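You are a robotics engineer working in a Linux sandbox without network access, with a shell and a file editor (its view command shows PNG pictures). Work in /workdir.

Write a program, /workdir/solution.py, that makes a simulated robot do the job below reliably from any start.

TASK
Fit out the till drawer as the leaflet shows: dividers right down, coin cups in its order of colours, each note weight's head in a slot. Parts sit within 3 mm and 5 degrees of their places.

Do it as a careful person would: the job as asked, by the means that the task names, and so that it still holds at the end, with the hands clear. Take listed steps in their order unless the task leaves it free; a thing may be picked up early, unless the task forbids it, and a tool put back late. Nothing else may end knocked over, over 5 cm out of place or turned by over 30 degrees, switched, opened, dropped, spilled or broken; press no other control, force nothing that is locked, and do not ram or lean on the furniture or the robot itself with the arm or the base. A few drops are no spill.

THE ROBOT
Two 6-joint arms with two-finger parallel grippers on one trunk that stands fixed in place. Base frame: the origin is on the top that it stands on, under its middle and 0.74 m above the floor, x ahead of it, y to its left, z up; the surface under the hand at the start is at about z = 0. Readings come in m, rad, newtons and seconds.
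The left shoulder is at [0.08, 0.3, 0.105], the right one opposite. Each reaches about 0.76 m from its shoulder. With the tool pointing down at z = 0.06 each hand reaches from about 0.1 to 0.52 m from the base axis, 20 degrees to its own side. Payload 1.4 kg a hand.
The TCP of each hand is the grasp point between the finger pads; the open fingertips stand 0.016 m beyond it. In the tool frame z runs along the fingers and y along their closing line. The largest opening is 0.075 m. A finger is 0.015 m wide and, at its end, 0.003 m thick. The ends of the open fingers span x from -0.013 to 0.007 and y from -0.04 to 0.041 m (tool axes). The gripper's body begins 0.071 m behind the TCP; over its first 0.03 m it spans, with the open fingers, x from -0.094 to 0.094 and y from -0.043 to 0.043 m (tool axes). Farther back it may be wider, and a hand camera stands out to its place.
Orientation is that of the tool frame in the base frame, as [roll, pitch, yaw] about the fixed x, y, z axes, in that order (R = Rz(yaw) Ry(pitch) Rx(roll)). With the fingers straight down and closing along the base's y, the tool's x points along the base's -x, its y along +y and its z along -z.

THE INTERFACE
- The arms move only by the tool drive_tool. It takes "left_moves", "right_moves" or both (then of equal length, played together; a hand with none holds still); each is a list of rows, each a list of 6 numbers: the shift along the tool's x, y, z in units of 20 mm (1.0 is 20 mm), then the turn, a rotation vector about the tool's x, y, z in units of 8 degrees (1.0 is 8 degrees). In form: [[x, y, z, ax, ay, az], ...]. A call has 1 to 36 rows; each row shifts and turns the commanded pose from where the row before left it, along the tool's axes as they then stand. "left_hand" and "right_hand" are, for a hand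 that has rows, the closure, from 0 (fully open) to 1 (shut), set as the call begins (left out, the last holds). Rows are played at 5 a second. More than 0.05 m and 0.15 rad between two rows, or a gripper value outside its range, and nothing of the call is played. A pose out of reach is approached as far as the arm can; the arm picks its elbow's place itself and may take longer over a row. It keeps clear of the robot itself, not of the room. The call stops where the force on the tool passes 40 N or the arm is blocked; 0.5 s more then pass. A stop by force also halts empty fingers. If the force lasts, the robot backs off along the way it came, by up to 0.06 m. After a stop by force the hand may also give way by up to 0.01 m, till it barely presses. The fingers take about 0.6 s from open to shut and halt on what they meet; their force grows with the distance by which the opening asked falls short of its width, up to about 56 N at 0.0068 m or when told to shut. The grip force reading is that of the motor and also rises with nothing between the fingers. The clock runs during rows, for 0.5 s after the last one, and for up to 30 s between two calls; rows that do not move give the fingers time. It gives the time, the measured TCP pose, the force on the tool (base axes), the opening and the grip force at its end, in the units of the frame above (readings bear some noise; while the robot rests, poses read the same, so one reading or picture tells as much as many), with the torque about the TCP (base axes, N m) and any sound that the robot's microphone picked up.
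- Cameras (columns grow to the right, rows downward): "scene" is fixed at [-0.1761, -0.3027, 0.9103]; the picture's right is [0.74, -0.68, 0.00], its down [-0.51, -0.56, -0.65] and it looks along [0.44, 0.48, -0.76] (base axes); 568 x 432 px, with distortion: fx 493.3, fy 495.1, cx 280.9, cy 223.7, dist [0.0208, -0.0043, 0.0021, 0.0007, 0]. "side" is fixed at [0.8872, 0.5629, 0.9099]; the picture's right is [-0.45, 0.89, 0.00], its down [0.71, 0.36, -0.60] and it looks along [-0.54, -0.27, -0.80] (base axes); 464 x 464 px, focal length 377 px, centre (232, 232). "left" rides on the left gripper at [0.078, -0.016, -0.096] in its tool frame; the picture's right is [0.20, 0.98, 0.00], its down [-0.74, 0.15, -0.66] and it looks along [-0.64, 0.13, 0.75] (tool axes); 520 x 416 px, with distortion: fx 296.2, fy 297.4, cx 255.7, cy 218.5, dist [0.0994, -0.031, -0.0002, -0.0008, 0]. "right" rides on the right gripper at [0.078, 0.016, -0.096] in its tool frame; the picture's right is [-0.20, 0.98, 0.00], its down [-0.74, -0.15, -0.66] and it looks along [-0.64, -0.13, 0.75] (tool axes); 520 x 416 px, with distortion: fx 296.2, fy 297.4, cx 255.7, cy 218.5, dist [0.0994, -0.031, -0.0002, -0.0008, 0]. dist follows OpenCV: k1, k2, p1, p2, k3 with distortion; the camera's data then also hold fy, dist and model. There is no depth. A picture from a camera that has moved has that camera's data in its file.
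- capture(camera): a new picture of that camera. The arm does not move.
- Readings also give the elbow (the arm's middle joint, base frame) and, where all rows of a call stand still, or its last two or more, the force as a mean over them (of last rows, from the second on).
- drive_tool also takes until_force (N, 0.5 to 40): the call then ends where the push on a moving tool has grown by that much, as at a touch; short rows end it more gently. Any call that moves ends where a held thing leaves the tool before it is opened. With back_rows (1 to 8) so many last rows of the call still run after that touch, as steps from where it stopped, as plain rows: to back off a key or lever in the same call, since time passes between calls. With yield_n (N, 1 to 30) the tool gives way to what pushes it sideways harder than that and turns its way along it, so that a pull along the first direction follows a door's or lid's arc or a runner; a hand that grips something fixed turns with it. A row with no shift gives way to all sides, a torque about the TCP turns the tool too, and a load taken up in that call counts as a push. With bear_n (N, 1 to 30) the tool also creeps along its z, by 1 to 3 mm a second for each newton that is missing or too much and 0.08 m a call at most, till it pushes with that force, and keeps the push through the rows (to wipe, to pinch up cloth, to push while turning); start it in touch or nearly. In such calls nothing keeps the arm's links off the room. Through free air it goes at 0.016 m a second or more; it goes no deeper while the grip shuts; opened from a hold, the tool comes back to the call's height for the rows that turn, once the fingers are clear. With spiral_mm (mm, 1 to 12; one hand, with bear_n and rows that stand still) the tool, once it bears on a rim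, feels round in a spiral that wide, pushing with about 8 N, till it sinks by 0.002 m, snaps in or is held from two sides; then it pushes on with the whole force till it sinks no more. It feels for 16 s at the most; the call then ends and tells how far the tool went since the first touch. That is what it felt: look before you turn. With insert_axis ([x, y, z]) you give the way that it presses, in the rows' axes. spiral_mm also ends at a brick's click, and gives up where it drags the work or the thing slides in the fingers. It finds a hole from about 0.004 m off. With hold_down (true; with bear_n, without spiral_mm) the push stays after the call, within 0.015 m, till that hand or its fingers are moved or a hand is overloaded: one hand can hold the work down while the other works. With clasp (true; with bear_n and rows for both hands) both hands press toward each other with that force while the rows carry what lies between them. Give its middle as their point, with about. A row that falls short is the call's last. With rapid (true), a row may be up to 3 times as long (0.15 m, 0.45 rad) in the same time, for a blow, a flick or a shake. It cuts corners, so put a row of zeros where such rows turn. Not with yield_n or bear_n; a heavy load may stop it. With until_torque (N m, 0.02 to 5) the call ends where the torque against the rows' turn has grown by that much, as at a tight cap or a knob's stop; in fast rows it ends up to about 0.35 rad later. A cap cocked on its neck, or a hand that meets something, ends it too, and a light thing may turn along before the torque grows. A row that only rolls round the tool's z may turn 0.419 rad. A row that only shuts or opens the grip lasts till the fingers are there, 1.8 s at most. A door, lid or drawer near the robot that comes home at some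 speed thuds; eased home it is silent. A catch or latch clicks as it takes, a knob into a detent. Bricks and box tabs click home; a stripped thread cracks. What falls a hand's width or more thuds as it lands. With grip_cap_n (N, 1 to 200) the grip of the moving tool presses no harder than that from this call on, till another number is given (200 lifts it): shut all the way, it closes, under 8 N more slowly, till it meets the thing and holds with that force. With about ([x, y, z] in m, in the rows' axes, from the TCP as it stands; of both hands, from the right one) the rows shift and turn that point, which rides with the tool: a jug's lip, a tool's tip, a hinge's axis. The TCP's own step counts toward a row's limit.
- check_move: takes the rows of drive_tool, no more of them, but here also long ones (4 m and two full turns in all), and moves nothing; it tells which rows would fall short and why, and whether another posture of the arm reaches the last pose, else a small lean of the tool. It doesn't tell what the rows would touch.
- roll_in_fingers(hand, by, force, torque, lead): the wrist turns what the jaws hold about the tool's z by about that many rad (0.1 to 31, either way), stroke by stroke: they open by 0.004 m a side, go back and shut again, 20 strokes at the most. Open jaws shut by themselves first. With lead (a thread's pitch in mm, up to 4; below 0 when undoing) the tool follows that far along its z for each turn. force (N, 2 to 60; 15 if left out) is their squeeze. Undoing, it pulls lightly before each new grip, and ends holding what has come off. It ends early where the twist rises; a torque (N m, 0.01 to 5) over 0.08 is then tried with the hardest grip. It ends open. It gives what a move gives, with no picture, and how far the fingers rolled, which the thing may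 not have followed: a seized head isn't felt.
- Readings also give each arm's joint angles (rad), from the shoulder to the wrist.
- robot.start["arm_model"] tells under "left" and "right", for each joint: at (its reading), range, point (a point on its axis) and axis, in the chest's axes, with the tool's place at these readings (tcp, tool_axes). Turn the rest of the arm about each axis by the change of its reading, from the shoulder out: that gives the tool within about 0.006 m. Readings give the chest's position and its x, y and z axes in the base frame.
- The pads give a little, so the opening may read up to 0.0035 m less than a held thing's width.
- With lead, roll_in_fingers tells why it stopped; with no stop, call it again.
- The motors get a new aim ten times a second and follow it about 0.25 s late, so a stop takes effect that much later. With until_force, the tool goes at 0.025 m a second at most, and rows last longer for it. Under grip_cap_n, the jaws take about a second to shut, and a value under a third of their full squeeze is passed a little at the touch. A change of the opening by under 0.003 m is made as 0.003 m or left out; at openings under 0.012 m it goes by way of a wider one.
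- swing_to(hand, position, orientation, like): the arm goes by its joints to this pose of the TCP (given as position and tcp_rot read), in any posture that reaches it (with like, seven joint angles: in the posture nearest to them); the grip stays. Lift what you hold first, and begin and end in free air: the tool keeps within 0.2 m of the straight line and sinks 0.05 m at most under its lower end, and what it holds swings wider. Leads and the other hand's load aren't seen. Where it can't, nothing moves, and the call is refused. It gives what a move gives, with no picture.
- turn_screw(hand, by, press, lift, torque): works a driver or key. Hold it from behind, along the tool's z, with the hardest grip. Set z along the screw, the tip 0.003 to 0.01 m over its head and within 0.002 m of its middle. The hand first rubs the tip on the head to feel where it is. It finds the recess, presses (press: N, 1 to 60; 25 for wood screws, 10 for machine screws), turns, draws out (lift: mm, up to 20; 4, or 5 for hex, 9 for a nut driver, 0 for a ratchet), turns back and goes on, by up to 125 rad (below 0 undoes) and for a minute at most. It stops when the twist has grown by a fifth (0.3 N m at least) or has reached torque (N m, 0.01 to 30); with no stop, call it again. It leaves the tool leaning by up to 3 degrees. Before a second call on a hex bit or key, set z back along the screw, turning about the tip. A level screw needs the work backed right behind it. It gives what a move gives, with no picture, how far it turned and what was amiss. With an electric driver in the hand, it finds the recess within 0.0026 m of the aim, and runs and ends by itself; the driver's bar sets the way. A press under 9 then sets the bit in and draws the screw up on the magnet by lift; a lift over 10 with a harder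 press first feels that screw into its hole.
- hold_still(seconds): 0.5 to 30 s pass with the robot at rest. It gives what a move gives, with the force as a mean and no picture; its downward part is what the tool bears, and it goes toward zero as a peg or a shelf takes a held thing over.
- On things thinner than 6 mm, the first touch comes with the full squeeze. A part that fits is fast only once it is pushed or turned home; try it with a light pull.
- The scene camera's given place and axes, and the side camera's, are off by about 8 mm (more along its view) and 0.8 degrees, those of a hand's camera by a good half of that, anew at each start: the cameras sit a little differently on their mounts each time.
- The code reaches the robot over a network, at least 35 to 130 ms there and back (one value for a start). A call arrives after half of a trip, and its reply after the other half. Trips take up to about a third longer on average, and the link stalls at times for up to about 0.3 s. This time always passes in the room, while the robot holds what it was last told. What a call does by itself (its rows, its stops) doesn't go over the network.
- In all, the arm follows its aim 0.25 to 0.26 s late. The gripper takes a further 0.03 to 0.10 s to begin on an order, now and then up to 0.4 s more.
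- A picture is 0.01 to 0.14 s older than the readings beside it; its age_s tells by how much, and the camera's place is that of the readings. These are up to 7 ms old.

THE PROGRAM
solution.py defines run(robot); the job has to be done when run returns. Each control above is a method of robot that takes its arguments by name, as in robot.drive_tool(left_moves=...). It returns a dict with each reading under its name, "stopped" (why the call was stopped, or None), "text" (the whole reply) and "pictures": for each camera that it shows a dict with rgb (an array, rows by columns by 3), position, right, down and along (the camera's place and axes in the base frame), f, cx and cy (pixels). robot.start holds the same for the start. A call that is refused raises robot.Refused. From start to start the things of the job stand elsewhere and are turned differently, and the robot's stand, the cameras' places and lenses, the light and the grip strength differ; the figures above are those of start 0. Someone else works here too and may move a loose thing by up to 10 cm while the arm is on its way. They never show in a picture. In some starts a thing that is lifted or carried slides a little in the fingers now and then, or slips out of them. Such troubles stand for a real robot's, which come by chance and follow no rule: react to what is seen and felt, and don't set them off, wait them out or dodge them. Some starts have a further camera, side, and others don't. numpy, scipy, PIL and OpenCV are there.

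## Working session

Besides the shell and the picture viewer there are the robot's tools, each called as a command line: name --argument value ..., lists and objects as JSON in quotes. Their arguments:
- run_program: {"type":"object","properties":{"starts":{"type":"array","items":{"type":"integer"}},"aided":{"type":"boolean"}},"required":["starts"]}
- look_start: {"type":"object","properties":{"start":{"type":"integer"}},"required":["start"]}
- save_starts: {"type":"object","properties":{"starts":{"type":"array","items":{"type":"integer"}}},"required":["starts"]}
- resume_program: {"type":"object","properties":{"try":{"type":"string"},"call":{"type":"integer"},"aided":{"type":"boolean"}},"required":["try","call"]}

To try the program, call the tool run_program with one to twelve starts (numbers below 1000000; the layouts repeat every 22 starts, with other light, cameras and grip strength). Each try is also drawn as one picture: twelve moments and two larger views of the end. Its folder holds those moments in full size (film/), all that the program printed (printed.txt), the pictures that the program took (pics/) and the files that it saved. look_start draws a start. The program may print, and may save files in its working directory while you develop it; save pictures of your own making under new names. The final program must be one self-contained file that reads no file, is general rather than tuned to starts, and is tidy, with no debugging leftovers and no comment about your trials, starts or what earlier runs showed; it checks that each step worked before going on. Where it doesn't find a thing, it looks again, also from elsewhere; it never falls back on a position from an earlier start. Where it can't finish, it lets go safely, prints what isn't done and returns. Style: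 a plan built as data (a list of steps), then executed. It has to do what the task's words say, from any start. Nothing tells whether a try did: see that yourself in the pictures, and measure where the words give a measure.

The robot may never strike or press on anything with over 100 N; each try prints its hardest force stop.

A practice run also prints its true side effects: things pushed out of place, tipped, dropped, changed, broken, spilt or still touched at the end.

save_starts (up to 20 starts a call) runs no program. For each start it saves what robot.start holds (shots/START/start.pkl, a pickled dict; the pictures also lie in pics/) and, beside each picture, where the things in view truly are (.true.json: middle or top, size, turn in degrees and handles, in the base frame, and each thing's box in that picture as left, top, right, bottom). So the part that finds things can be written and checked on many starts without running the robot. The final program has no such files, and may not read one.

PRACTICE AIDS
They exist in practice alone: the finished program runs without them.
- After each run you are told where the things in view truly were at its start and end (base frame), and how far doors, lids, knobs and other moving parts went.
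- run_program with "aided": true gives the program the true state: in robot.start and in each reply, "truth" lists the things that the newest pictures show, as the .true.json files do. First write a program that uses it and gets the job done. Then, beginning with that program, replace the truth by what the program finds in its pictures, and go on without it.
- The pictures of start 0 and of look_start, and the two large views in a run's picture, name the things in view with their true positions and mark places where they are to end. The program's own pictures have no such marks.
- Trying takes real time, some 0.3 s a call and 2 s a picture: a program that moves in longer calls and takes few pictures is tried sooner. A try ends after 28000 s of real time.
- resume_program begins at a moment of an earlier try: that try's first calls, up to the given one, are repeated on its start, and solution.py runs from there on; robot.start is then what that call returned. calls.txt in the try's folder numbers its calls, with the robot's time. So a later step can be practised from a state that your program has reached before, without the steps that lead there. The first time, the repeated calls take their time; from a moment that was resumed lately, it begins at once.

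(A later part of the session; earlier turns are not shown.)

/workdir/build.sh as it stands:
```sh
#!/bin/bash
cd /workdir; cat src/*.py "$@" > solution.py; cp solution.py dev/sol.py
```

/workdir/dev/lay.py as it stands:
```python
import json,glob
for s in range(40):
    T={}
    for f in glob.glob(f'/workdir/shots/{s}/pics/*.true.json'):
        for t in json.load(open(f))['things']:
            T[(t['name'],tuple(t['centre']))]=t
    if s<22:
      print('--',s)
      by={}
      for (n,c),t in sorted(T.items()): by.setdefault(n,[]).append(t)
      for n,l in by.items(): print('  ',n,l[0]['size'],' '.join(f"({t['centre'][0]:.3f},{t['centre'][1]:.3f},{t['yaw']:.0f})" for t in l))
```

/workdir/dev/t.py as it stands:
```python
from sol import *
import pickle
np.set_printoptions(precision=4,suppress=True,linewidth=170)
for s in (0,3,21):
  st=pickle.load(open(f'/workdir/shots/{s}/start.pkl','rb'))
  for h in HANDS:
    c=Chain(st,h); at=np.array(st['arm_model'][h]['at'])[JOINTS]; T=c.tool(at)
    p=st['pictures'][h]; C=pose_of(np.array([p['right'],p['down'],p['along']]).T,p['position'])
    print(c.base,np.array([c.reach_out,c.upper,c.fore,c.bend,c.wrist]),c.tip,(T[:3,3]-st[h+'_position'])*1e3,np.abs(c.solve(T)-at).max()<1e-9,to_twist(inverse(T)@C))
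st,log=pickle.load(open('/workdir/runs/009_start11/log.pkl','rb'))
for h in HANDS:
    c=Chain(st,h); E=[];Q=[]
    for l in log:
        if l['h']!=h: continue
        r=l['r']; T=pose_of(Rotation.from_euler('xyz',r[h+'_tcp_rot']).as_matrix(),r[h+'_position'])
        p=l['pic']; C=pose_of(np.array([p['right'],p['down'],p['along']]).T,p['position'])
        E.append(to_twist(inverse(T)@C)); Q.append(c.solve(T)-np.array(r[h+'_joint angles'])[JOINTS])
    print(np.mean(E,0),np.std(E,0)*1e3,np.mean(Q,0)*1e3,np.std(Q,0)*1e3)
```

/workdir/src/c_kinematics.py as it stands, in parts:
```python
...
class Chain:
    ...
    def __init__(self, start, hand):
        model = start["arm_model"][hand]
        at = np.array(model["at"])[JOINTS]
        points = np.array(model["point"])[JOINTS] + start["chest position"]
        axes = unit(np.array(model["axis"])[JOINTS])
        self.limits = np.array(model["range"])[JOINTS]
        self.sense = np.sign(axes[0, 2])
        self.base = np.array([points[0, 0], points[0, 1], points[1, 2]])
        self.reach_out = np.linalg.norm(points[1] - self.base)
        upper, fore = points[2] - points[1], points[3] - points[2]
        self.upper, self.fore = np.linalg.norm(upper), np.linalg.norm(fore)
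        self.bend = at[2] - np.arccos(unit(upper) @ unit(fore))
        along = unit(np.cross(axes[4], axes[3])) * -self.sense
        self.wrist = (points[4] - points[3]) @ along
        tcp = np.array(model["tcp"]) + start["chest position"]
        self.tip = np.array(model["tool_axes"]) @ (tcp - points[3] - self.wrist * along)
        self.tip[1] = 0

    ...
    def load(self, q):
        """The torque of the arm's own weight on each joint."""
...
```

```bash
cd /workdir; cat dev/vis0.py dev/models0.py dev/explib.py
```

```text
import numpy as np, cv2, pickle
from kin import *
def cam_pose(p):
    return pose(Rot.from_matrix(np.array([p['right'],p['down'],p['along']]).T).as_matrix(),p['position'])
def tf(T,P): return P@T[:3,:3].T+T[:3,3]
def expm(v): return pose(rotv(v[3:]),v[:3])
class View:
    def __init__(s,p,gamma=1.0):
        s.rgb=p['rgb']; s.h,s.w=s.rgb.shape[:2]; s.f=np.array([p['f'],p.get('fy',p['f'])]); s.c=np.array([p['cx'],p['cy']])-0.5
        s.k=np.array(p.get('dist',np.zeros(5))); s.T=cam_pose(p)
        s.img=cv2.GaussianBlur((s.rgb.astype(np.float32)/255)**gamma,(0,0),0.6)
        s.free=np.ones((s.h,s.w),np.uint8)
    def project(s,P):
        z=np.maximum(P[...,2],1e-3); x=np.clip(P[...,0]/z,-1.5,1.5); y=np.clip(P[...,1]/z,-1.5,1.5)
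        k1,k2,p1,p2,k3=s.k; r2=np.minimum(x*x+y*y,2.0); g=1+r2*(k1+r2*(k2+r2*k3))
        return np.stack([x*g+2*p1*x*y+p2*(r2+2*x*x),y*g+p1*(r2+2*y*y)+2*p2*x*y],-1)*s.f+s.c
    def usable(s,uv):
        ok=(uv[:,0]>3)&(uv[:,0]<s.w-4)&(uv[:,1]>3)&(uv[:,1]<s.h-4)
        i=np.where(ok[:,None],uv,0).round().astype(int)
        return ok&(s.free[i[:,1],i[:,0]]>0)
class Shape:
    def __init__(s,boxes,cyls=(),step=0.003,topo=None):
        s.B=np.array(boxes,float).reshape(-1,3,2); s.C=np.array(cyls,float).reshape(-1,5)
        if topo is None:
            rows=[]
            for b,B in enumerate(s.B):
                for a in range(3):
                    n=max(1,int(round((B[a,1]-B[a,0])/step)))
                    for i in(0,1):
                        for j in(0,1):
                            for t in (np.arange(n)+.5)/n:
                                u=np.zeros(3); u[a]=t; u[(a+1)%3]=i; u[(a+2)%3]=j; rows.append([b,a,*u])
            rows=np.array(rows); s.topo=rows; s.place()
            a=rows[:,1].astype(int); E=np.eye(3)*2e-4
            occ=sum(s.inside(s.P+i*E[(a+1)%3]+j*E[(a+2)%3]).astype(int) for i in(-1,1) for j in(-1,1))
            keep=(occ==1)|(occ==3)
            s.topo=rows[keep]; s.convex=occ[keep]==1
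        else: s.topo=topo.topo; s.convex=topo.convex
        s.place()
    def place(s):
        B=s.B[s.topo[:,0].astype(int)]; s.P=B[:,:,0]+s.topo[:,2:]*(B[:,:,1]-B[:,:,0]); s.D=np.eye(3)[s.topo[:,1].astype(int)]
    def inside(s,P): return ((P[:,None]>s.B[:,:,0])&(P[:,None]<s.B[:,:,1])).all(2).any(1)
    def hidden(s,eye,P,gap=6e-4):
        d=P-eye; L=np.linalg.norm(d,axis=1); d=d/L[:,None]; d[np.abs(d)<1e-9]=1e-9
        t=(s.B[None]-eye[None,None,:,None])/d[:,None,:,None]
        t0=t.min(3).max(2); t1=t.max(3).min(2)
        hid=((t1>t0+1e-5)&(t0<L[:,None]-gap)&(t1>0)).any(1)
        for x,y,r,z0,z1 in s.C:
            o=eye[:2]-(x,y); a=(d[:,:2]**2).sum(1); b=d[:,:2]@o; q=b*b-a*(o@o-(r-1e-4)**2); w=np.sqrt(np.maximum(q,0))
            tz=np.sort((np.array([z0,z1])-eye[2])/d[:,2:],1)
            t0=np.maximum((-b-w)/a,tz[:,0]); t1=np.minimum((-b+w)/a,tz[:,1])
            hid|=(q>0)&(t1>t0)&(t0<L-gap)&(t1>0)
        return hid
    def edges(s,eye):
        P,D,V=[s.P],[s.D],[s.convex]
        for x,y,r,z0,z1 in s.C:
            a=np.arctan2(eye[1]-y,eye[0]-x); b=np.arccos(min(1,r/np.hypot(eye[0]-x,eye[1]-y)))
            z=z0+(z1-z0)*(np.arange(10)+1)/11
            for g in(a+b,a-b):
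                P.append(np.c_[np.full(10,x+r*np.cos(g)),np.full(10,y+r*np.sin(g)),z]); D.append(np.tile([0,0,1.],(10,1))); V.append(np.ones(10,bool))
            g=a+np.linspace(np.pi/2,3*np.pi/2,10)
            P.append(np.c_[x+r*np.cos(g),y+r*np.sin(g),np.full(10,z1)]); D.append(np.c_[-np.sin(g),np.cos(g),0*g]); V.append(np.ones(10,bool))
        return np.vstack(P),np.vstack(D),np.concatenate(V)
def samples(view,shape,T,others=()):
    eye=inv(T)[:3,3]; P,D,V=shape.edges(eye); Q=tf(T,P); uv=view.project(Q)
    idx=np.flatnonzero(view.usable(uv)&(Q[:,2]>0.02))
    idx=idx[~shape.hidden(eye,P[idx])]
    for o,To in others:
        Ti=inv(To); idx=idx[~o.hidden(Ti[:3,3],tf(Ti,Q[idx]))]
    t=view.project(Q[idx]+1e-3*D[idx]@T[:3,:3].T)-uv[idx]; L=np.linalg.norm(t,axis=1); t/=L[:,None]+1e-9
    return idx,P[idx],uv[idx],np.c_[-t[:,1],t[:,0]],V[idx]
def remap(img,uv): return cv2.remap(img,uv[...,0].astype(np.float32),uv[...,1].astype(np.float32),cv2.INTER_LINEAR,borderMode=cv2.BORDER_REPLICATE)
def search(view,uv,n,R):
    s=np.arange(-R-1.5,R+1.51,0.5); t=np.c_[n[:,1],-n[:,0]]
    prof=sum(remap(view.img,(uv+k*t)[:,None]+s[None,:,None]*n[:,None]) for k in(-1.2,0,1.2))/3
    g=np.linalg.norm(prof[:,4:]-prof[:,:-4],axis=2)/(0.15+(prof[:,4:]+prof[:,:-4]).mean(2).mean(1,keepdims=True)); s=s[2:-2]
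    a,b,c=g[:,:-2],g[:,1:-1],g[:,2:]; peak=(b>a)&(b>=c)&(b>0.03)
    off=s[1:-1]+0.25*(a-c)/np.minimum(a-2*b+c,-1e-9)*peak
    return off,b*peak
def coarse(view,shape,T,rng=30,rolls=(-6,-3,0,3,6),scales=(0.94,1,1.06)):
    g=cv2.GaussianBlur(view.img,(0,0),1.2); gx=cv2.Sobel(g,-1,1,0); gy=cv2.Sobel(g,-1,0,1)
    a=(gx*gx-gy*gy).sum(2); b=(2*gx*gy).sum(2); m=np.hypot(a,b); w=view.free/(m+0.02)
    F=cv2.GaussianBlur(np.dstack([a*w,b*w]),(0,0),2.0)
    best=(-1,None); sh=np.arange(-rng,rng+1,2.); S=np.stack(np.meshgrid(sh,sh),-1).reshape(-1,2)
    idx,P,uv,n,V=samples(view,shape,T); P=P[V]; n=n[V]; k=slice(None,None,max(1,len(P)//400)); P=P[k].copy(); n=n[k]
    c=tf(T,P).mean(0)
    for r in rolls:
        for sc in scales:
            T2=pose(rotv(c/np.linalg.norm(c)*np.radians(r)),c*(sc-1))@T; uv=view.project(tf(T2,P))
            f=remap(F,S[:,None]+uv[None]); sco=(f[...,0]*(n[:,0]**2-n[:,1]**2)+f[...,1]*2*n[:,0]*n[:,1]).mean(1)
            i=sco.argmax()
            if sco[i]>best[0]:
                ok,rv,tv=cv2.solvePnP(P,uv+S[i]+0.,np.array([[view.f[0],0,view.c[0]],[0,view.f[1],view.c[1]],[0,0,1]]),view.k,logr(T2[:3,:3]).copy(),T2[:3,3].copy(),True)
                best=(sco[i],pose(rotv(rv.ravel()),tv.ravel()))
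    return best[1],best[0]
def match(view,shape,T,R,others=()):
    idx,P,uv,n,V=samples(view,shape,T,others)
    off,g=search(view,uv,n,R)
    sc=np.minimum(g,0.3)*np.exp(-0.5*(off/(0.6*R))**2); j=sc.argmax(1); r=np.arange(len(j))
    d=off[r,j]; w=np.minimum(g[r,j]/0.15,1)*np.where(V,1,0.3)
    return idx,P,uv+n*d[:,None],n,w
def refine(view,shape,T,Rs=(8,6,4,3,2,2),others=()):
    T0=T
    for R in Rs:
        idx,P,tgt,n,w=match(view,shape,T,R,others)
        for it in range(3):
            Q=tf(T,P); uv=view.project(Q); r=((tgt-uv)*n).sum(1)
            G=np.stack([((view.project(Q+1e-5*e)-uv)*n).sum(1)*1e5 for e in np.eye(3)],1); J=np.c_[G,np.cross(Q,G)]
            ww=w/(1+(r/(0.25*R))**2)**2
            H=J.T@(J*ww[:,None]); dx=np.linalg.solve(H+np.diag([1e4]*3+[4e2]*3),J.T@(ww*r)); T=expm(dx)@T
    return T,H,(ww>0.3).mean(),np.sqrt((ww*r*r).sum()/ww.sum())
def draw(view,items,sc=2):
    im=cv2.resize(view.rgb[:,:,::-1],None,fx=sc,fy=sc,interpolation=cv2.INTER_CUBIC)
    for k,(shape,T) in enumerate(items):
        idx,P,uv,n,V=samples(view,shape,T,[o for j,o in enumerate(items) if j!=k])
        for p,v in zip(uv,V): cv2.circle(im,tuple(np.round(((p+.5)*sc-.5)*8).astype(int)),6,(0,255,0) if v else (255,0,255),-1,cv2.LINE_AA,3)
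    return im
def tile(ims,cols,out='/workdir/dev/m.png'):
    ims=list(ims)
    while len(ims)%cols: ims.append(np.zeros_like(ims[0]))
    cv2.imwrite(out,np.vstack([np.hstack(ims[i:i+cols]) for i in range(0,len(ims),cols)]))
def closed_mask(v,h):
    pts=np.array([[250,162],[258,162],[280,215],[345,290],[362,370],[430,390],[430,420],[55,420],[75,318],[140,315],[150,285],[228,210]])
    if h=='right': pts=pts*[-1,1]+[514,0]
    cv2.fillPoly(v.free,[pts],0); v.free=cv2.erode(v.free,np.ones((13,13)))
import numpy as np
from vis0 import Shape
DP=dict(a=165,b=112,ts=12,tf=12,tb=20,H=56,fl=8,pw=185,pt=12,ph=66,gw=8,gd=5,pitch=84,ly=-42,nw=8,nd=6,hw=17,hd=9)
def drawer(p,topo=None,step=0.003):
    a,b,ts,tf,tb,H,fl,pw,pt,ph,gw,gd,pi,ly,nw,nd,hw,hd=[p[k]*1e-3 for k in DP]
    B=[[-a-ts,a+ts,-b-tf,b+tb,0,fl],[-pw,pw,-b-tf-pt,-b-tf,0,ph]]
    for s in(-1,1):
        X=lambda u,v:sorted([s*u,s*v])
        B+=[X(a,a+ts)+[-b,ly-gw/2,fl,H],X(a,a+ts)+[ly+gw/2,b,fl,H],X(a+gd,a+ts)+[ly-gw/2,ly+gw/2,fl,H]]
    xs=[-a-ts]+[k*pi+d for k in(-1,0,1) for d in(-gw/2,gw/2)]+[a+ts]
    for i in range(7): B.append([xs[i],xs[i+1],-b-tf,-b-gd*(i%2),fl,H])
    x=-a-ts
    for k in range(4):
        c=(k-1.5)*pi
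        B+=[[x,c-hw/2,b,b+tb,fl,H],[c-hw/2,c-nw/2,b,b+nd,fl,H],[c+nw/2,c+hw/2,b,b+nd,fl,H],[c-hw/2,c+hw/2,b+nd+hd,b+tb,fl,H]]
        e=(k-1)*pi-gw/2 if k<3 else a+ts
        B.append([c+hw/2,e,b,b+tb,fl,H]); x=e+gw
        if k<3: B.append([e,x,b+gd,b+tb,fl,H])
    return Shape(B,step=step,topo=topo)
DP.update(a=165,b=112,ts=12,tf=12,tb=22,H=60,fl=8,pw=185,pt=16,ph=66,gw=7,gd=6,pitch=84,ly=-43,nw=7.4,nd=6,hw=15.4,hd=9.5)
RP=dict(rx=95,ry=80,rh=18,sw=8,sp=50,t=6,h=46,ll=169,sl=116,lnw=8,lnd=23,snw=8,snd=23,lp=84,sn=-43,o0=0,o1=0,o2=0,o3=0)
def rack(p,topo=None,step=0.003):
    q={k:v*1e-3 for k,v in p.items()}; globals().update(q)
    B=[[-rx,rx,-ry,ry,0,0.006]]; xs=[-rx]+[(k-1.5)*sp+d for k in range(4) for d in(-sw/2,sw/2)]+[rx]
    for i in range(5): B.append([xs[2*i],xs[2*i+1],-ry,ry,0.006,rh])
    z0=0.006; X=[-1.5*sp-t/2,-1.5*sp+t/2]
    B.append(X+[o0-ll,o0+ll,z0,z0+h-lnd]); ys=[-ll]+[k*lp+d for k in(-1,0,1) for d in(-lnw/2,lnw/2)]+[ll]
    for i in range(4): B.append(X+[o0+ys[2*i],o0+ys[2*i+1],z0+h-lnd,z0+h])
    for k,o in zip((1,2,3),(o1,o2,o3)):
        X=[(k-1.5)*sp-t/2,(k-1.5)*sp+t/2]
        B+=[X+[o-sl,o+sl,z0+snd,z0+h],X+[o-sl,o+sn-snw/2,z0,z0+snd],X+[o+sn+snw/2,o+sl,z0,z0+snd]]
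    return Shape(B,step=step,topo=topo)
CP=dict(cx=38,cy=32,ch=38,cw=3,cp=3,cf=3)
def cup(p,topo=None,step=0.002):
    globals().update({k:v*1e-3 for k,v in p.items()})
    return Shape([[-cx,cx,-cy,cy,0,cf],[-cx,cx,-cy,-cy+cw,cf,ch],[-cx,cx,cy-cw,cy,cf,ch],[-cx,-cx+cw,-cy+cw,cy-cw,cf,ch],[cx-cw,cx,-cy+cw,cy-cw,cf,ch],[-cp/2,cp/2,-cy+cw,cy-cw,cf,ch]],step=step,topo=topo)
WP=dict(w=8,y0=-55,y1=40,th=4,n0=32,n1=49,wn=2,hn=16,wh=6,y2=55,hh=16,ky=10,r1=3.5,r2=6,z1=22,z2=42)
def weight(p,topo=None,step=0.0015):
    globals().update({k:v*1e-3 for k,v in p.items()})
    return Shape([[-w,w,y0,y1,0,th],[-wn,wn,n0,y1,th,hn],[-wn,wn,y1,n1,0,hn],[-wh,wh,n1,y2,0,hh]],[[0,ky,r1,th,z1],[0,ky,r2,z1,z2]],step=step,topo=topo)
from scipy.optimize import least_squares
def cam_pose(p):
    return pose(Rot.from_matrix(np.array([p['right'],p['down'],p['along']]).T).as_matrix(),p['position'])
def look_q(K,X,campos,target,pix=(0,-0.38),q0=None):
    want=np.array([pix[0],pix[1],1.]); want/=np.linalg.norm(want)
    def res(q):
        T=K.fk(q); C=T@X; d=C[:3,:3].T@(np.array(target)-C[:3,3]); d/=np.linalg.norm(d)
        return np.r_[(C[:3,3]-campos)*10,(d-want)*6,0.03*q[5],50*max(0,0.10-T[2,3]),50*max(0,0.11-C[2,3])]
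    best=None
    d=np.array(target)-K.pt[0]
    for roll in(0,1.5,-1.5):
        q=K.q0.copy(); q[0]=np.arctan2(d[1],d[0])*K.ax[0][2]; q[5]=roll
        s=least_squares(res,q,bounds=(K.lim[:,0]+0.08,K.lim[:,1]-0.08))
        if best is None or s.cost<best.cost: best=s
    return best.x,best.cost
def q7(q): return np.insert(q,2,0).tolist()
def swingq(robot,K,h,q):
    T=K.fk(q)
    try: return robot.swing_to(hand=h,position=T[:3,3].tolist(),orientation=Rot.from_matrix(T[:3,:3]).as_euler('xyz').tolist(),like=q7(q))
    except robot.Refused as e: print('refused',e,q)
def thing(st,name,i=0):
    t=[t for t in st['truth'] if t['name']==name][i]
    return pose(Rz(np.radians(t['yaw'])),[t['centre'][0],t['centre'][1],0])
def row(A,B):
    D=inv(A)@B
    return np.r_[D[:3,3]/0.02,np.degrees(logr(D[:3,:3]))/8].tolist()
def slim(r): return {k:v for k,v in r.items() if k not in('truth','pictures')}
```

```bash
cd /workdir; sed -i 's/along = unit(np.cross(axes\[4\], axes\[3\])) \* -self.sense/along = unit(np.cross(axes[4], axes[3])) * self.sense/' src/c_kinematics.py; ./build.sh; cd dev; python t.py; cat cal2.py; python lay.py | head -60
```

```text
[0.06   0.3002 0.1049] [0.02   0.2641 0.2522 0.2402 0.0741] [0.044  0.     0.1663] [0.0397 0.3178 0.0915] True [ 0.0779 -0.0164 -0.0969 -0.5998 -0.4896  1.3058]
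[ 0.06   -0.2998  0.1049] [0.02   0.264  0.2523 0.2401 0.074 ] [0.0441 0.     0.1663] [-0.0772  0.2659 -0.2359] True [ 0.0789  0.0151 -0.0957 -0.5154 -0.634   1.6916]
[0.0598 0.3    0.105 ] [0.02   0.2641 0.2522 0.2402 0.074 ] [0.044  0.     0.1663] [-0.3068 -0.0562  0.1598] True [ 0.0775 -0.0165 -0.0966 -0.6006 -0.4882  1.3047]
[ 0.0598 -0.3     0.105 ] [0.02   0.264  0.2522 0.2406 0.074 ] [0.0439 0.     0.1663] [-0.239   0.0438  0.0145] True [ 0.0787  0.0154 -0.0956 -0.5161 -0.6321  1.6913]
[0.06   0.2998 0.105 ] [0.0199 0.2641 0.2523 0.24   0.074 ] [0.044  0.     0.1663] [-0.0432 -0.2338  0.1209] True [ 0.0781 -0.0164 -0.0965 -0.5988 -0.4873  1.3036]
[ 0.06   -0.3002  0.105 ] [0.02   0.2641 0.2522 0.2404 0.074 ] [0.0439 0.     0.1663] [-0.2121 -0.1321  0.1178] True [ 0.0787  0.0155 -0.0957 -0.5142 -0.6321  1.6891]
[ 0.0781 -0.0166 -0.0965 -0.599  -0.487   1.3039] [0.1497 0.2043 0.108  1.2643 1.2328 0.8564] [-0.3308 -0.1996 -0.2571 -0.0277 -0.053  -0.0001] [0.6961 0.9672 1.1035 0.8792 0.8159 0.8136]
[ 0.0788  0.0154 -0.0956 -0.5157 -0.6319  1.6909] [0.139  0.1742 0.1369 1.2574 1.2174 0.6476] [-0.2496 -0.1497  0.7856 -0.2581 -0.0534 -0.0347] [0.7088 1.1395 1.5601 1.2865 0.8889 1.0593]
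from vis0 import *
from scipy.optimize import least_squares
W,data=pickle.load(open('cal1.pkl','rb'))
def grav(K,q):
    T,P,A=K.chain(q); ms=[(1.47,(P[1]+P[2])/2,2),(0.98,(P[2]+P[3])/2,3),(0.47,(P[3]+P[4])/2,4),(0.4,P[5],5),(0.9,tf(T,np.array([-0.03,0,-0.1])),6)]
    return np.array([sum(np.cross(c-P[j],[0,0,-9.81*m])@A[j] for m,c,n in ms if j<n) for j in range(6)])
CAL={}
for h,(K,X,L) in data.items():
    print(h,np.round([l[4] for l in L],2))
    G=[grav(K,l[0]) for l in L]
    for mode in (1,):
        def res(x,raw=False):
            out=[]
            for (q,qc,T,H,inl,_),g in zip(L,G):
                qq=q+x[:6]+(mode>0)*x[15:21]*g+(mode>1)*x[21:27]*np.where(np.abs(g)>0.15,np.sign(g),np.tanh((qc-q)/0.004))+(mode>2)*x[27:33]*(q-K.q0)
                C=K.fk(qq)@X@expm(x[6:12]); Cm=W@expm([x[12],x[13],0,0,0,x[14]])@inv(T); Cm=Cm@inv(X); C=C@inv(X)
                out.append(np.r_[(C[:3,3]-Cm[:3,3])*1e3,np.degrees(logr(C[:3,:3]@Cm[:3,:3].T))*4])
            if raw: return np.array(out)
            return np.r_[np.ravel(out),x[:6]/0.05,x[6:9]/0.004,x[9:12]/0.008,x[12:14]/0.003,x[14]/0.01,x[15:21]/0.02,x[21:27]/0.01,x[27:33]/0.02]
        s=least_squares(res,np.zeros(33),loss='cauchy',f_scale=1.5,x_scale=0.01); r=res(s.x,True)
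        print(mode,'med',np.median(np.abs(r),0)*1.48*[1,1,1,.25,.25,.25],'\n  off',s.x[:6]*1e3,'he',s.x[6:12]*1e3,'\n  ',np.round(s.x[12:]*1e3,1))
    CAL[h]=s.x
-- 0
   coin cup [0.076, 0.064, 0.038] (0.177,-0.001,-17) (0.186,-0.118,-144) (0.311,0.048,8) (0.337,-0.126,120)
   divider rack [0.19, 0.16, 0.018] (0.332,0.662,-81)
   long divider [0.338, 0.006, 0.046] (0.321,0.736,9)
   note weight [0.016, 0.11, 0.042] (0.462,0.019,-89) (0.498,-0.171,-53) (0.551,-0.062,110) (0.556,0.067,-103)
   short divider [0.232, 0.006, 0.046] (0.329,0.687,9) (0.336,0.637,9) (0.344,0.588,9)
   till drawer [0.37, 0.294, 0.066] (0.343,0.311,-95)
   till drawer leaflet [0.42, 0.193, 0.265] (0.685,0.342,-90)
-- 1
   coin cup [0.076, 0.064, 0.038] (0.158,-0.121,-32) (0.173,0.043,117) (0.361,0.057,-95) (0.396,-0.077,171)
   divider rack [0.19, 0.16, 0.018] (0.409,0.632,-79)
   long divider [0.338, 0.006, 0.046] (0.395,0.706,11)
   note weight [0.016, 0.11, 0.042] (0.464,-0.175,101) (0.470,0.017,-90) (0.475,0.159,-8) (0.625,-0.030,-107)
   short divider [0.232, 0.006, 0.046] (0.404,0.657,11) (0.414,0.607,11) (0.423,0.558,11)
   till drawer [0.37, 0.294, 0.066] (0.290,0.308,-88)
   till drawer leaflet [0.42, 0.193, 0.265] (0.633,0.259,-93)
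-- 2
   coin cup [0.076, 0.064, 0.038] (0.047,-0.479,-178) (0.249,-0.401,-168) (0.263,-0.511,94) (0.320,-0.635,-118)
   divider rack [0.19, 0.16, 0.018] (0.348,0.209,-102)
   long divider [0.338, 0.006, 0.046] (0.363,0.283,-12)
   note weight [0.016, 0.11, 0.042] (0.398,-0.540,91) (0.429,-0.417,-87) (0.567,-0.472,-109) (0.581,-0.621,103)
   short divider [0.232, 0.006, 0.046] (0.333,0.136,-12) (0.343,0.185,-12) (0.353,0.234,-12)
   till drawer [0.37, 0.294, 0.066] (0.308,-0.141,-93)
-- 3
   coin cup [0.076, 0.064, 0.038] (0.107,-0.129,-84) (0.185,-0.328,25) (0.286,-0.215,94) (0.315,-0.116,-84)
   divider rack [0.19, 0.16, 0.018] (0.325,0.515,-113)
   long divider [0.338, 0.006, 0.046] (0.354,0.585,-23)
   note weight [0.016, 0.11, 0.042] (0.391,-0.234,69) (0.448,-0.086,-86) (0.614,-0.184,55) (0.629,-0.064,-86)
   short divider [0.232, 0.006, 0.046] (0.296,0.446,-23) (0.316,0.492,-23) (0.335,0.538,-23)
   till drawer [0.37, 0.294, 0.066] (0.319,0.142,-94)
-- 4
   coin cup [0.076, 0.064, 0.038] (0.225,0.039,-26) (0.232,-0.136,137) (0.360,-0.165,-12) (0.373,0.003,-87)
   divider rack [0.19, 0.16, 0.018] (0.301,0.606,-75)
   long divider [0.338, 0.006, 0.046] (0.282,0.678,15)
   note weight [0.016, 0.11, 0.042] (0.402,0.102,-87) (0.549,-0.138,-107) (0.555,0.022,-72) (0.567,-0.052,-102)
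   short divider [0.232, 0.006, 0.046] (0.295,0.630,15) (0.308,0.582,15) (0.321,0.533,15)
   till drawer [0.37, 0.294, 0.066] (0.314,0.322,179)
   till drawer leaflet [0.42, 0.193, 0.265] (0.677,0.312,-91)
-- 5
   coin cup [0.076, 0.064, 0.038] (0.179,-0.231,137) (0.231,-0.394,57) (0.283,-0.204,-86) (0.362,-0.372,-15)
   divider rack [0.19, 0.16, 0.018] (0.331,0.402,-66)
   long divider [0.338, 0.006, 0.046] (0.300,0.470,24)
   note weight [0.016, 0.11, 0.042] (0.431,-0.248,99) (0.497,-0.310,-97) (0.536,-0.183,-95) (0.546,-0.431,-41)
   short divider [0.232, 0.006, 0.046] (0.321,0.425,24) (0.341,0.379,24) (0.361,0.333,24)
   till drawer [0.37, 0.294, 0.066] (0.301,0.051,-94)
   till drawer leaflet [0.42, 0.193, 0.265] (0.624,0.078,-93)
-- 6
   coin cup [0.076, 0.064, 0.038] (0.171,-0.229,-73) (0.265,-0.368,-83) (0.282,-0.201,-92) (0.376,-0.342,-155)
   divider rack [0.19, 0.16, 0.018] (0.337,0.397,-85)
   long divider [0.338, 0.006, 0.046] (0.330,0.471,5)
   note weight [0.016, 0.11, 0.042] (0.482,-0.163,90) (0.499,-0.430,-120) (0.502,-0.228,-75) (0.539,-0.301,-69)
   short divider [0.232, 0.006, 0.046] (0.334,0.421,5) (0.339,0.372,5) (0.344,0.322,5)
   till drawer [0.37, 0.294, 0.066] (0.269,0.061,-95)
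   till drawer leaflet [0.42, 0.193, 0.265] (0.606,0.112,-86)
-- 7
   coin cup [0.076, 0.064, 0.038] (0.107,-0.130,105) (0.224,-0.273,-81) (0.273,-0.118,54) (0.369,-0.263,177)
   divider rack [0.19, 0.16, 0.018] (0.310,0.503,-74)
   long divider [0.338, 0.006, 0.046] (0.290,0.575,16)
   note weight [0.016, 0.11, 0.042] (0.410,-0.188,-95) (0.425,-0.105,-83) (0.455,-0.319,-162) (0.551,-0.100,-73)
   short divider [0.232, 0.006, 0.046] (0.303,0.527,16) (0.317,0.478,16) (0.331,0.430,16)Exception ignored on flushing sys.stdout:
BrokenPipeError: [Errno 32] Broken pipe
```

View /workdir/start0/pics/000_scene.png

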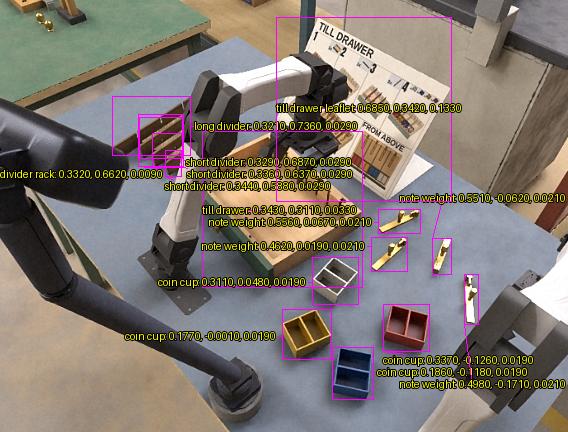

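```bash
cd /workdir/dev; cat lm.py; python lm.py ../runs/009_start11/log.pkl 3 1 0 10 25 44 48 57; python - <<'E'
import pickle
st=pickle.load(open('/workdir/shots/3/start.pkl','rb'))
print(st.keys()); print(st['text']); print({k:{a:b for a,b in v.items() if a!='rgb'} for k,v in st['pictures'].items()})
E
cat ../shots/3/pics/*scene*.true.json | head -c 1500
```

```text
import sys, cv2, numpy as np, pickle
# usage: lm.py log cols scale idx...
st,log=pickle.load(open(sys.argv[1],'rb')); cols=int(sys.argv[2]); sc=float(sys.argv[3]); ims=[]
for a in sys.argv[4:]:
    i=int(a.split(':')[0]); im=log[i]['pic']['rgb'][:,:,::-1]
    if ':' in a:
        x,y,w,h=map(int,a.split(':')[1].split(',')); im=im[y:y+h,x:x+w]
    im=cv2.resize(im,None,fx=sc,fy=sc,interpolation=cv2.INTER_CUBIC if sc>1 else cv2.INTER_AREA)
    cv2.putText(im,a,(3,14),0,0.5,(0,255,255),1); ims.append(im)
while len(ims)%cols: ims.append(np.zeros_like(ims[0]))
cv2.imwrite('/workdir/dev/m.png',np.vstack([np.hstack(ims[i:i+cols]) for i in range(0,len(ims),cols)]))
dict_keys(['stopped', 'text', 'time', 'left_position', 'left_tcp_rot', 'left_ft_force', 'left_ft_torque', 'left_opening', 'left_gripper_force', 'left_joint angles', 'left_elbow', 'right_position', 'right_tcp_rot', 'right_ft_force', 'right_ft_torque', 'right_opening', 'right_gripper_force', 'right_joint angles', 'right_elbow', 'chest position', 'chest axes', 'pictures', 'arm_model'])
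time: 0.0
left_position: [0.2297, 0.5011, 0.1154]
left_tcp_rot: [-3.138, -0.016, -3.135]
left_ft_force: [-0.1, -0.4, -0.5]
left_ft_torque: [-0.02, 0.04, -0.01]
left_opening: 0.075
left_gripper_force: 0.1
left_joint angles: [-0.75, 0.094, 0.0, 1.766, 1.293, 1.58, -0.744]
left_elbow: [0.0929, 0.3309, 0.3679]
right_position: [0.3983, -0.2934, 0.1245]
right_tcp_rot: [3.129, -0.009, 3.138]
right_ft_force: [0.1, 0.7, 0.1]
right_ft_torque: [0.01, -0.04, 0.0]
right_opening: 0.075
right_gripper_force: 0.0
right_joint angles: [0.012, 0.443, 0.0, 1.285, 1.422, 1.559, 0.016]
right_elbow: [0.1932, -0.2981, 0.3441]
chest position: [-0.0002, -0.0, 0.105]
chest axes: [[1.0, 0.0, 0.0], [0.0, 1.0, 0.0], [0.0, 0.0, 1.0]]
{'scene': {'position': array([-0.0663,  0.624 ,  0.9968]), 'right': array([-0.8878, -0.4603,  0.    ]), 'down': array([-0.3998,  0.7711, -0.4955]), 'along': array([ 0.2281, -0.4399, -0.8686]), 'f': 393.4, 'cx': 280.9, 'cy': 223.7, 'fy': 394.9, 'dist': array([ 0.0208, -0.0043,  0.0021,  0.0007,  0.    ]), 'model': 'radial', 'age_s': 0.068}, 'right': {'position': array([ 0.3203, -0.2789,  0.2211]), 'right': array([0.2076, 0.9781, 0.012 ]), 'down': array([ 0.7437, -0.1658,  0.6477]), 'along': array([ 0.6354, -0.1255, -0.7618]), 'f': 296.2, 'cx': 255.7, 'cy': 218.5, 'fy': 297.4, 'dist': array([ 0.0994, -0.031 , -0.0002, -0.0008,  0.    ]), 'model': 'radial', 'age_s': 0.021}, 'left': {'position': array([0.1536, 0.4843, 0.2134]), 'right': array([-0.2092,  0.9779,  0.0015]), 'down': array([0.7476, 0.1589, 0.6449]), 'along': array([ 0.6304,  0.136 , -0.7643]), 'f': 296.2, 'cx': 255.7, 'cy': 218.5, 'fy': 297.4, 'dist': array([ 0.0994, -0.031 , -0.0002, -0.0008,  0.    ]), 'model': 'radial', 'age_s': 0.051}, 'side': {'position': array([1.4486, 0.9581, 1.1907]), 'right': array([-0.5796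,  0.8149,  0.    ]), 'down': array([ 0.492 ,  0.35  , -0.7971]), 'along': array([-0.6496, -0.462 , -0.6038]), 'f': 637.4, 'cx': 232.0, 'cy': 232.0, 'age_s': 0.077}}
{"time_s": 0.0, "things": [{"name": "till drawer", "centre": [0.319, 0.142, 0.033], "size": [0.37, 0.294, 0.066], "yaw": -94.0, "tilt": 0, "foot_top_z": [0.0, 0.066], "box": [166, 142, 322, 290]}, {"name": "long divider", "centre": [0.354, 0.585, 0.029], "size": [0.338, 0.006, 0.046], "yaw": -23.0, "tilt": 0, "foot_top_z": [0.006, 0.052], "box": [122, 321, 183, 412]}, {"name": "short divider", "centre": [0.335, 0.538, 0.029], "size": [0.232, 0.006, 0.046], "yaw": -23.0, "tilt": 0, "foot_top_z": [0.006, 0.052], "box": [143, 311, 190, 377]}, {"name": "short divider", "centre": [0.316, 0.492, 0.029], "size": [0.232, 0.006, 0.046], "yaw": -23.0, "tilt": 0, "foot_top_z": [0.006, 0.052], "box": [187, 334, 207, 362]}, {"name": "short divider", "centre": [0.296, 0.446, 0.029], "size": [0.232, 0.006, 0.046], "yaw": -23.0, "tilt": 0, "foot_top_z": [0.006, 0.052], "box": [199, 311, 225, 348]}, {"name": "coin cup", "centre": [0.286, -0.215, 0.019], "size": [0.076, 0.064, 0.038], "yaw": 94.0, "tilt": 0, "foot_top_z": [0.0, 0.038], "box": [301, 118, 329, 147]}, {"name": "coin cup", "centre": [0.107, -0.129, 0.019], "size": [0.076, 0.064, 0.038], "yaw": -84.0, "tilt": 0, "foot_top_z": [0.0, 0.038], "box": [341, 156, 371, 187]}, {"name": "coin cup", "centre": [0.185, -0.328, 0.019], "size": [0.076, 0.064, 0.038], "yaw": 25.0, "tilt": 0, "foot_top_z": [0.0, 0.038], "box": [344, 108, 371, 131]}, {"name": "coin cup", "centre": [0.315, -0.116, 0.019], "size": [0.076, 0.064, 0.038], "yaw": -84.0,
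```

View /workdir/dev/m.png

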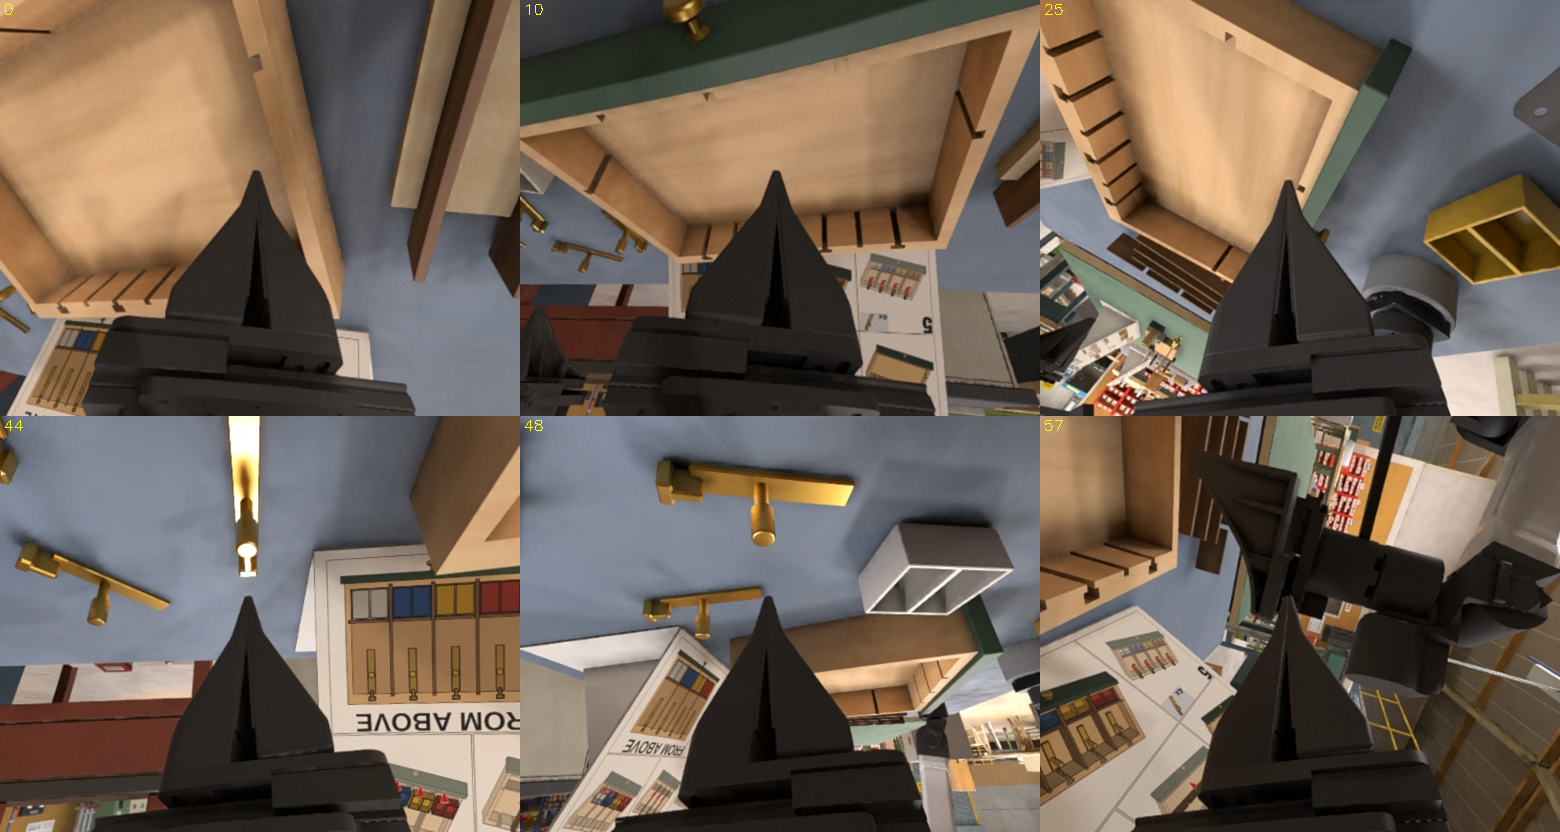

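```bash
cd /workdir/dev; python lm.py ../runs/009_start11/log.pkl 3 2 48:100,20,260,150 46:130,0,260,150 50:130,0,260,150 52:130,0,260,150 54:130,0,260,150 44:120,20,260,150; ls ../runs/004_start0/pics; python - <<'E'
import cv2,glob,numpy as np
a=cv2.imread('/workdir/dev/m.png')
fs=[f'/workdir/shots/{s}/pics' for s in (1,5,9,13,17,20)]
ims=[cv2.resize(cv2.imread(glob.glob(f+'/*side.png')[0]),(260,260),interpolation=cv2.INTER_AREA) for f in fs]
cv2.imwrite('/workdir/dev/m.png',np.vstack([a,np.hstack(ims)]))
E
```

```text
000_left.json
000_left.png
000_right.json
000_right.png
000_scene.json
000_scene.png
000_side.json
000_side.png
007_left.json
007_left.png
009_left.json
009_left.png
011_left.json
011_left.png
013_left.json
013_left.png
015_left.json
015_left.png
018_left.json
018_left.png
020_left.json
020_left.png
022_left.json
022_left.png
024_left.json
024_left.png
026_left.json
026_left.png
028_left.json
028_left.png
```

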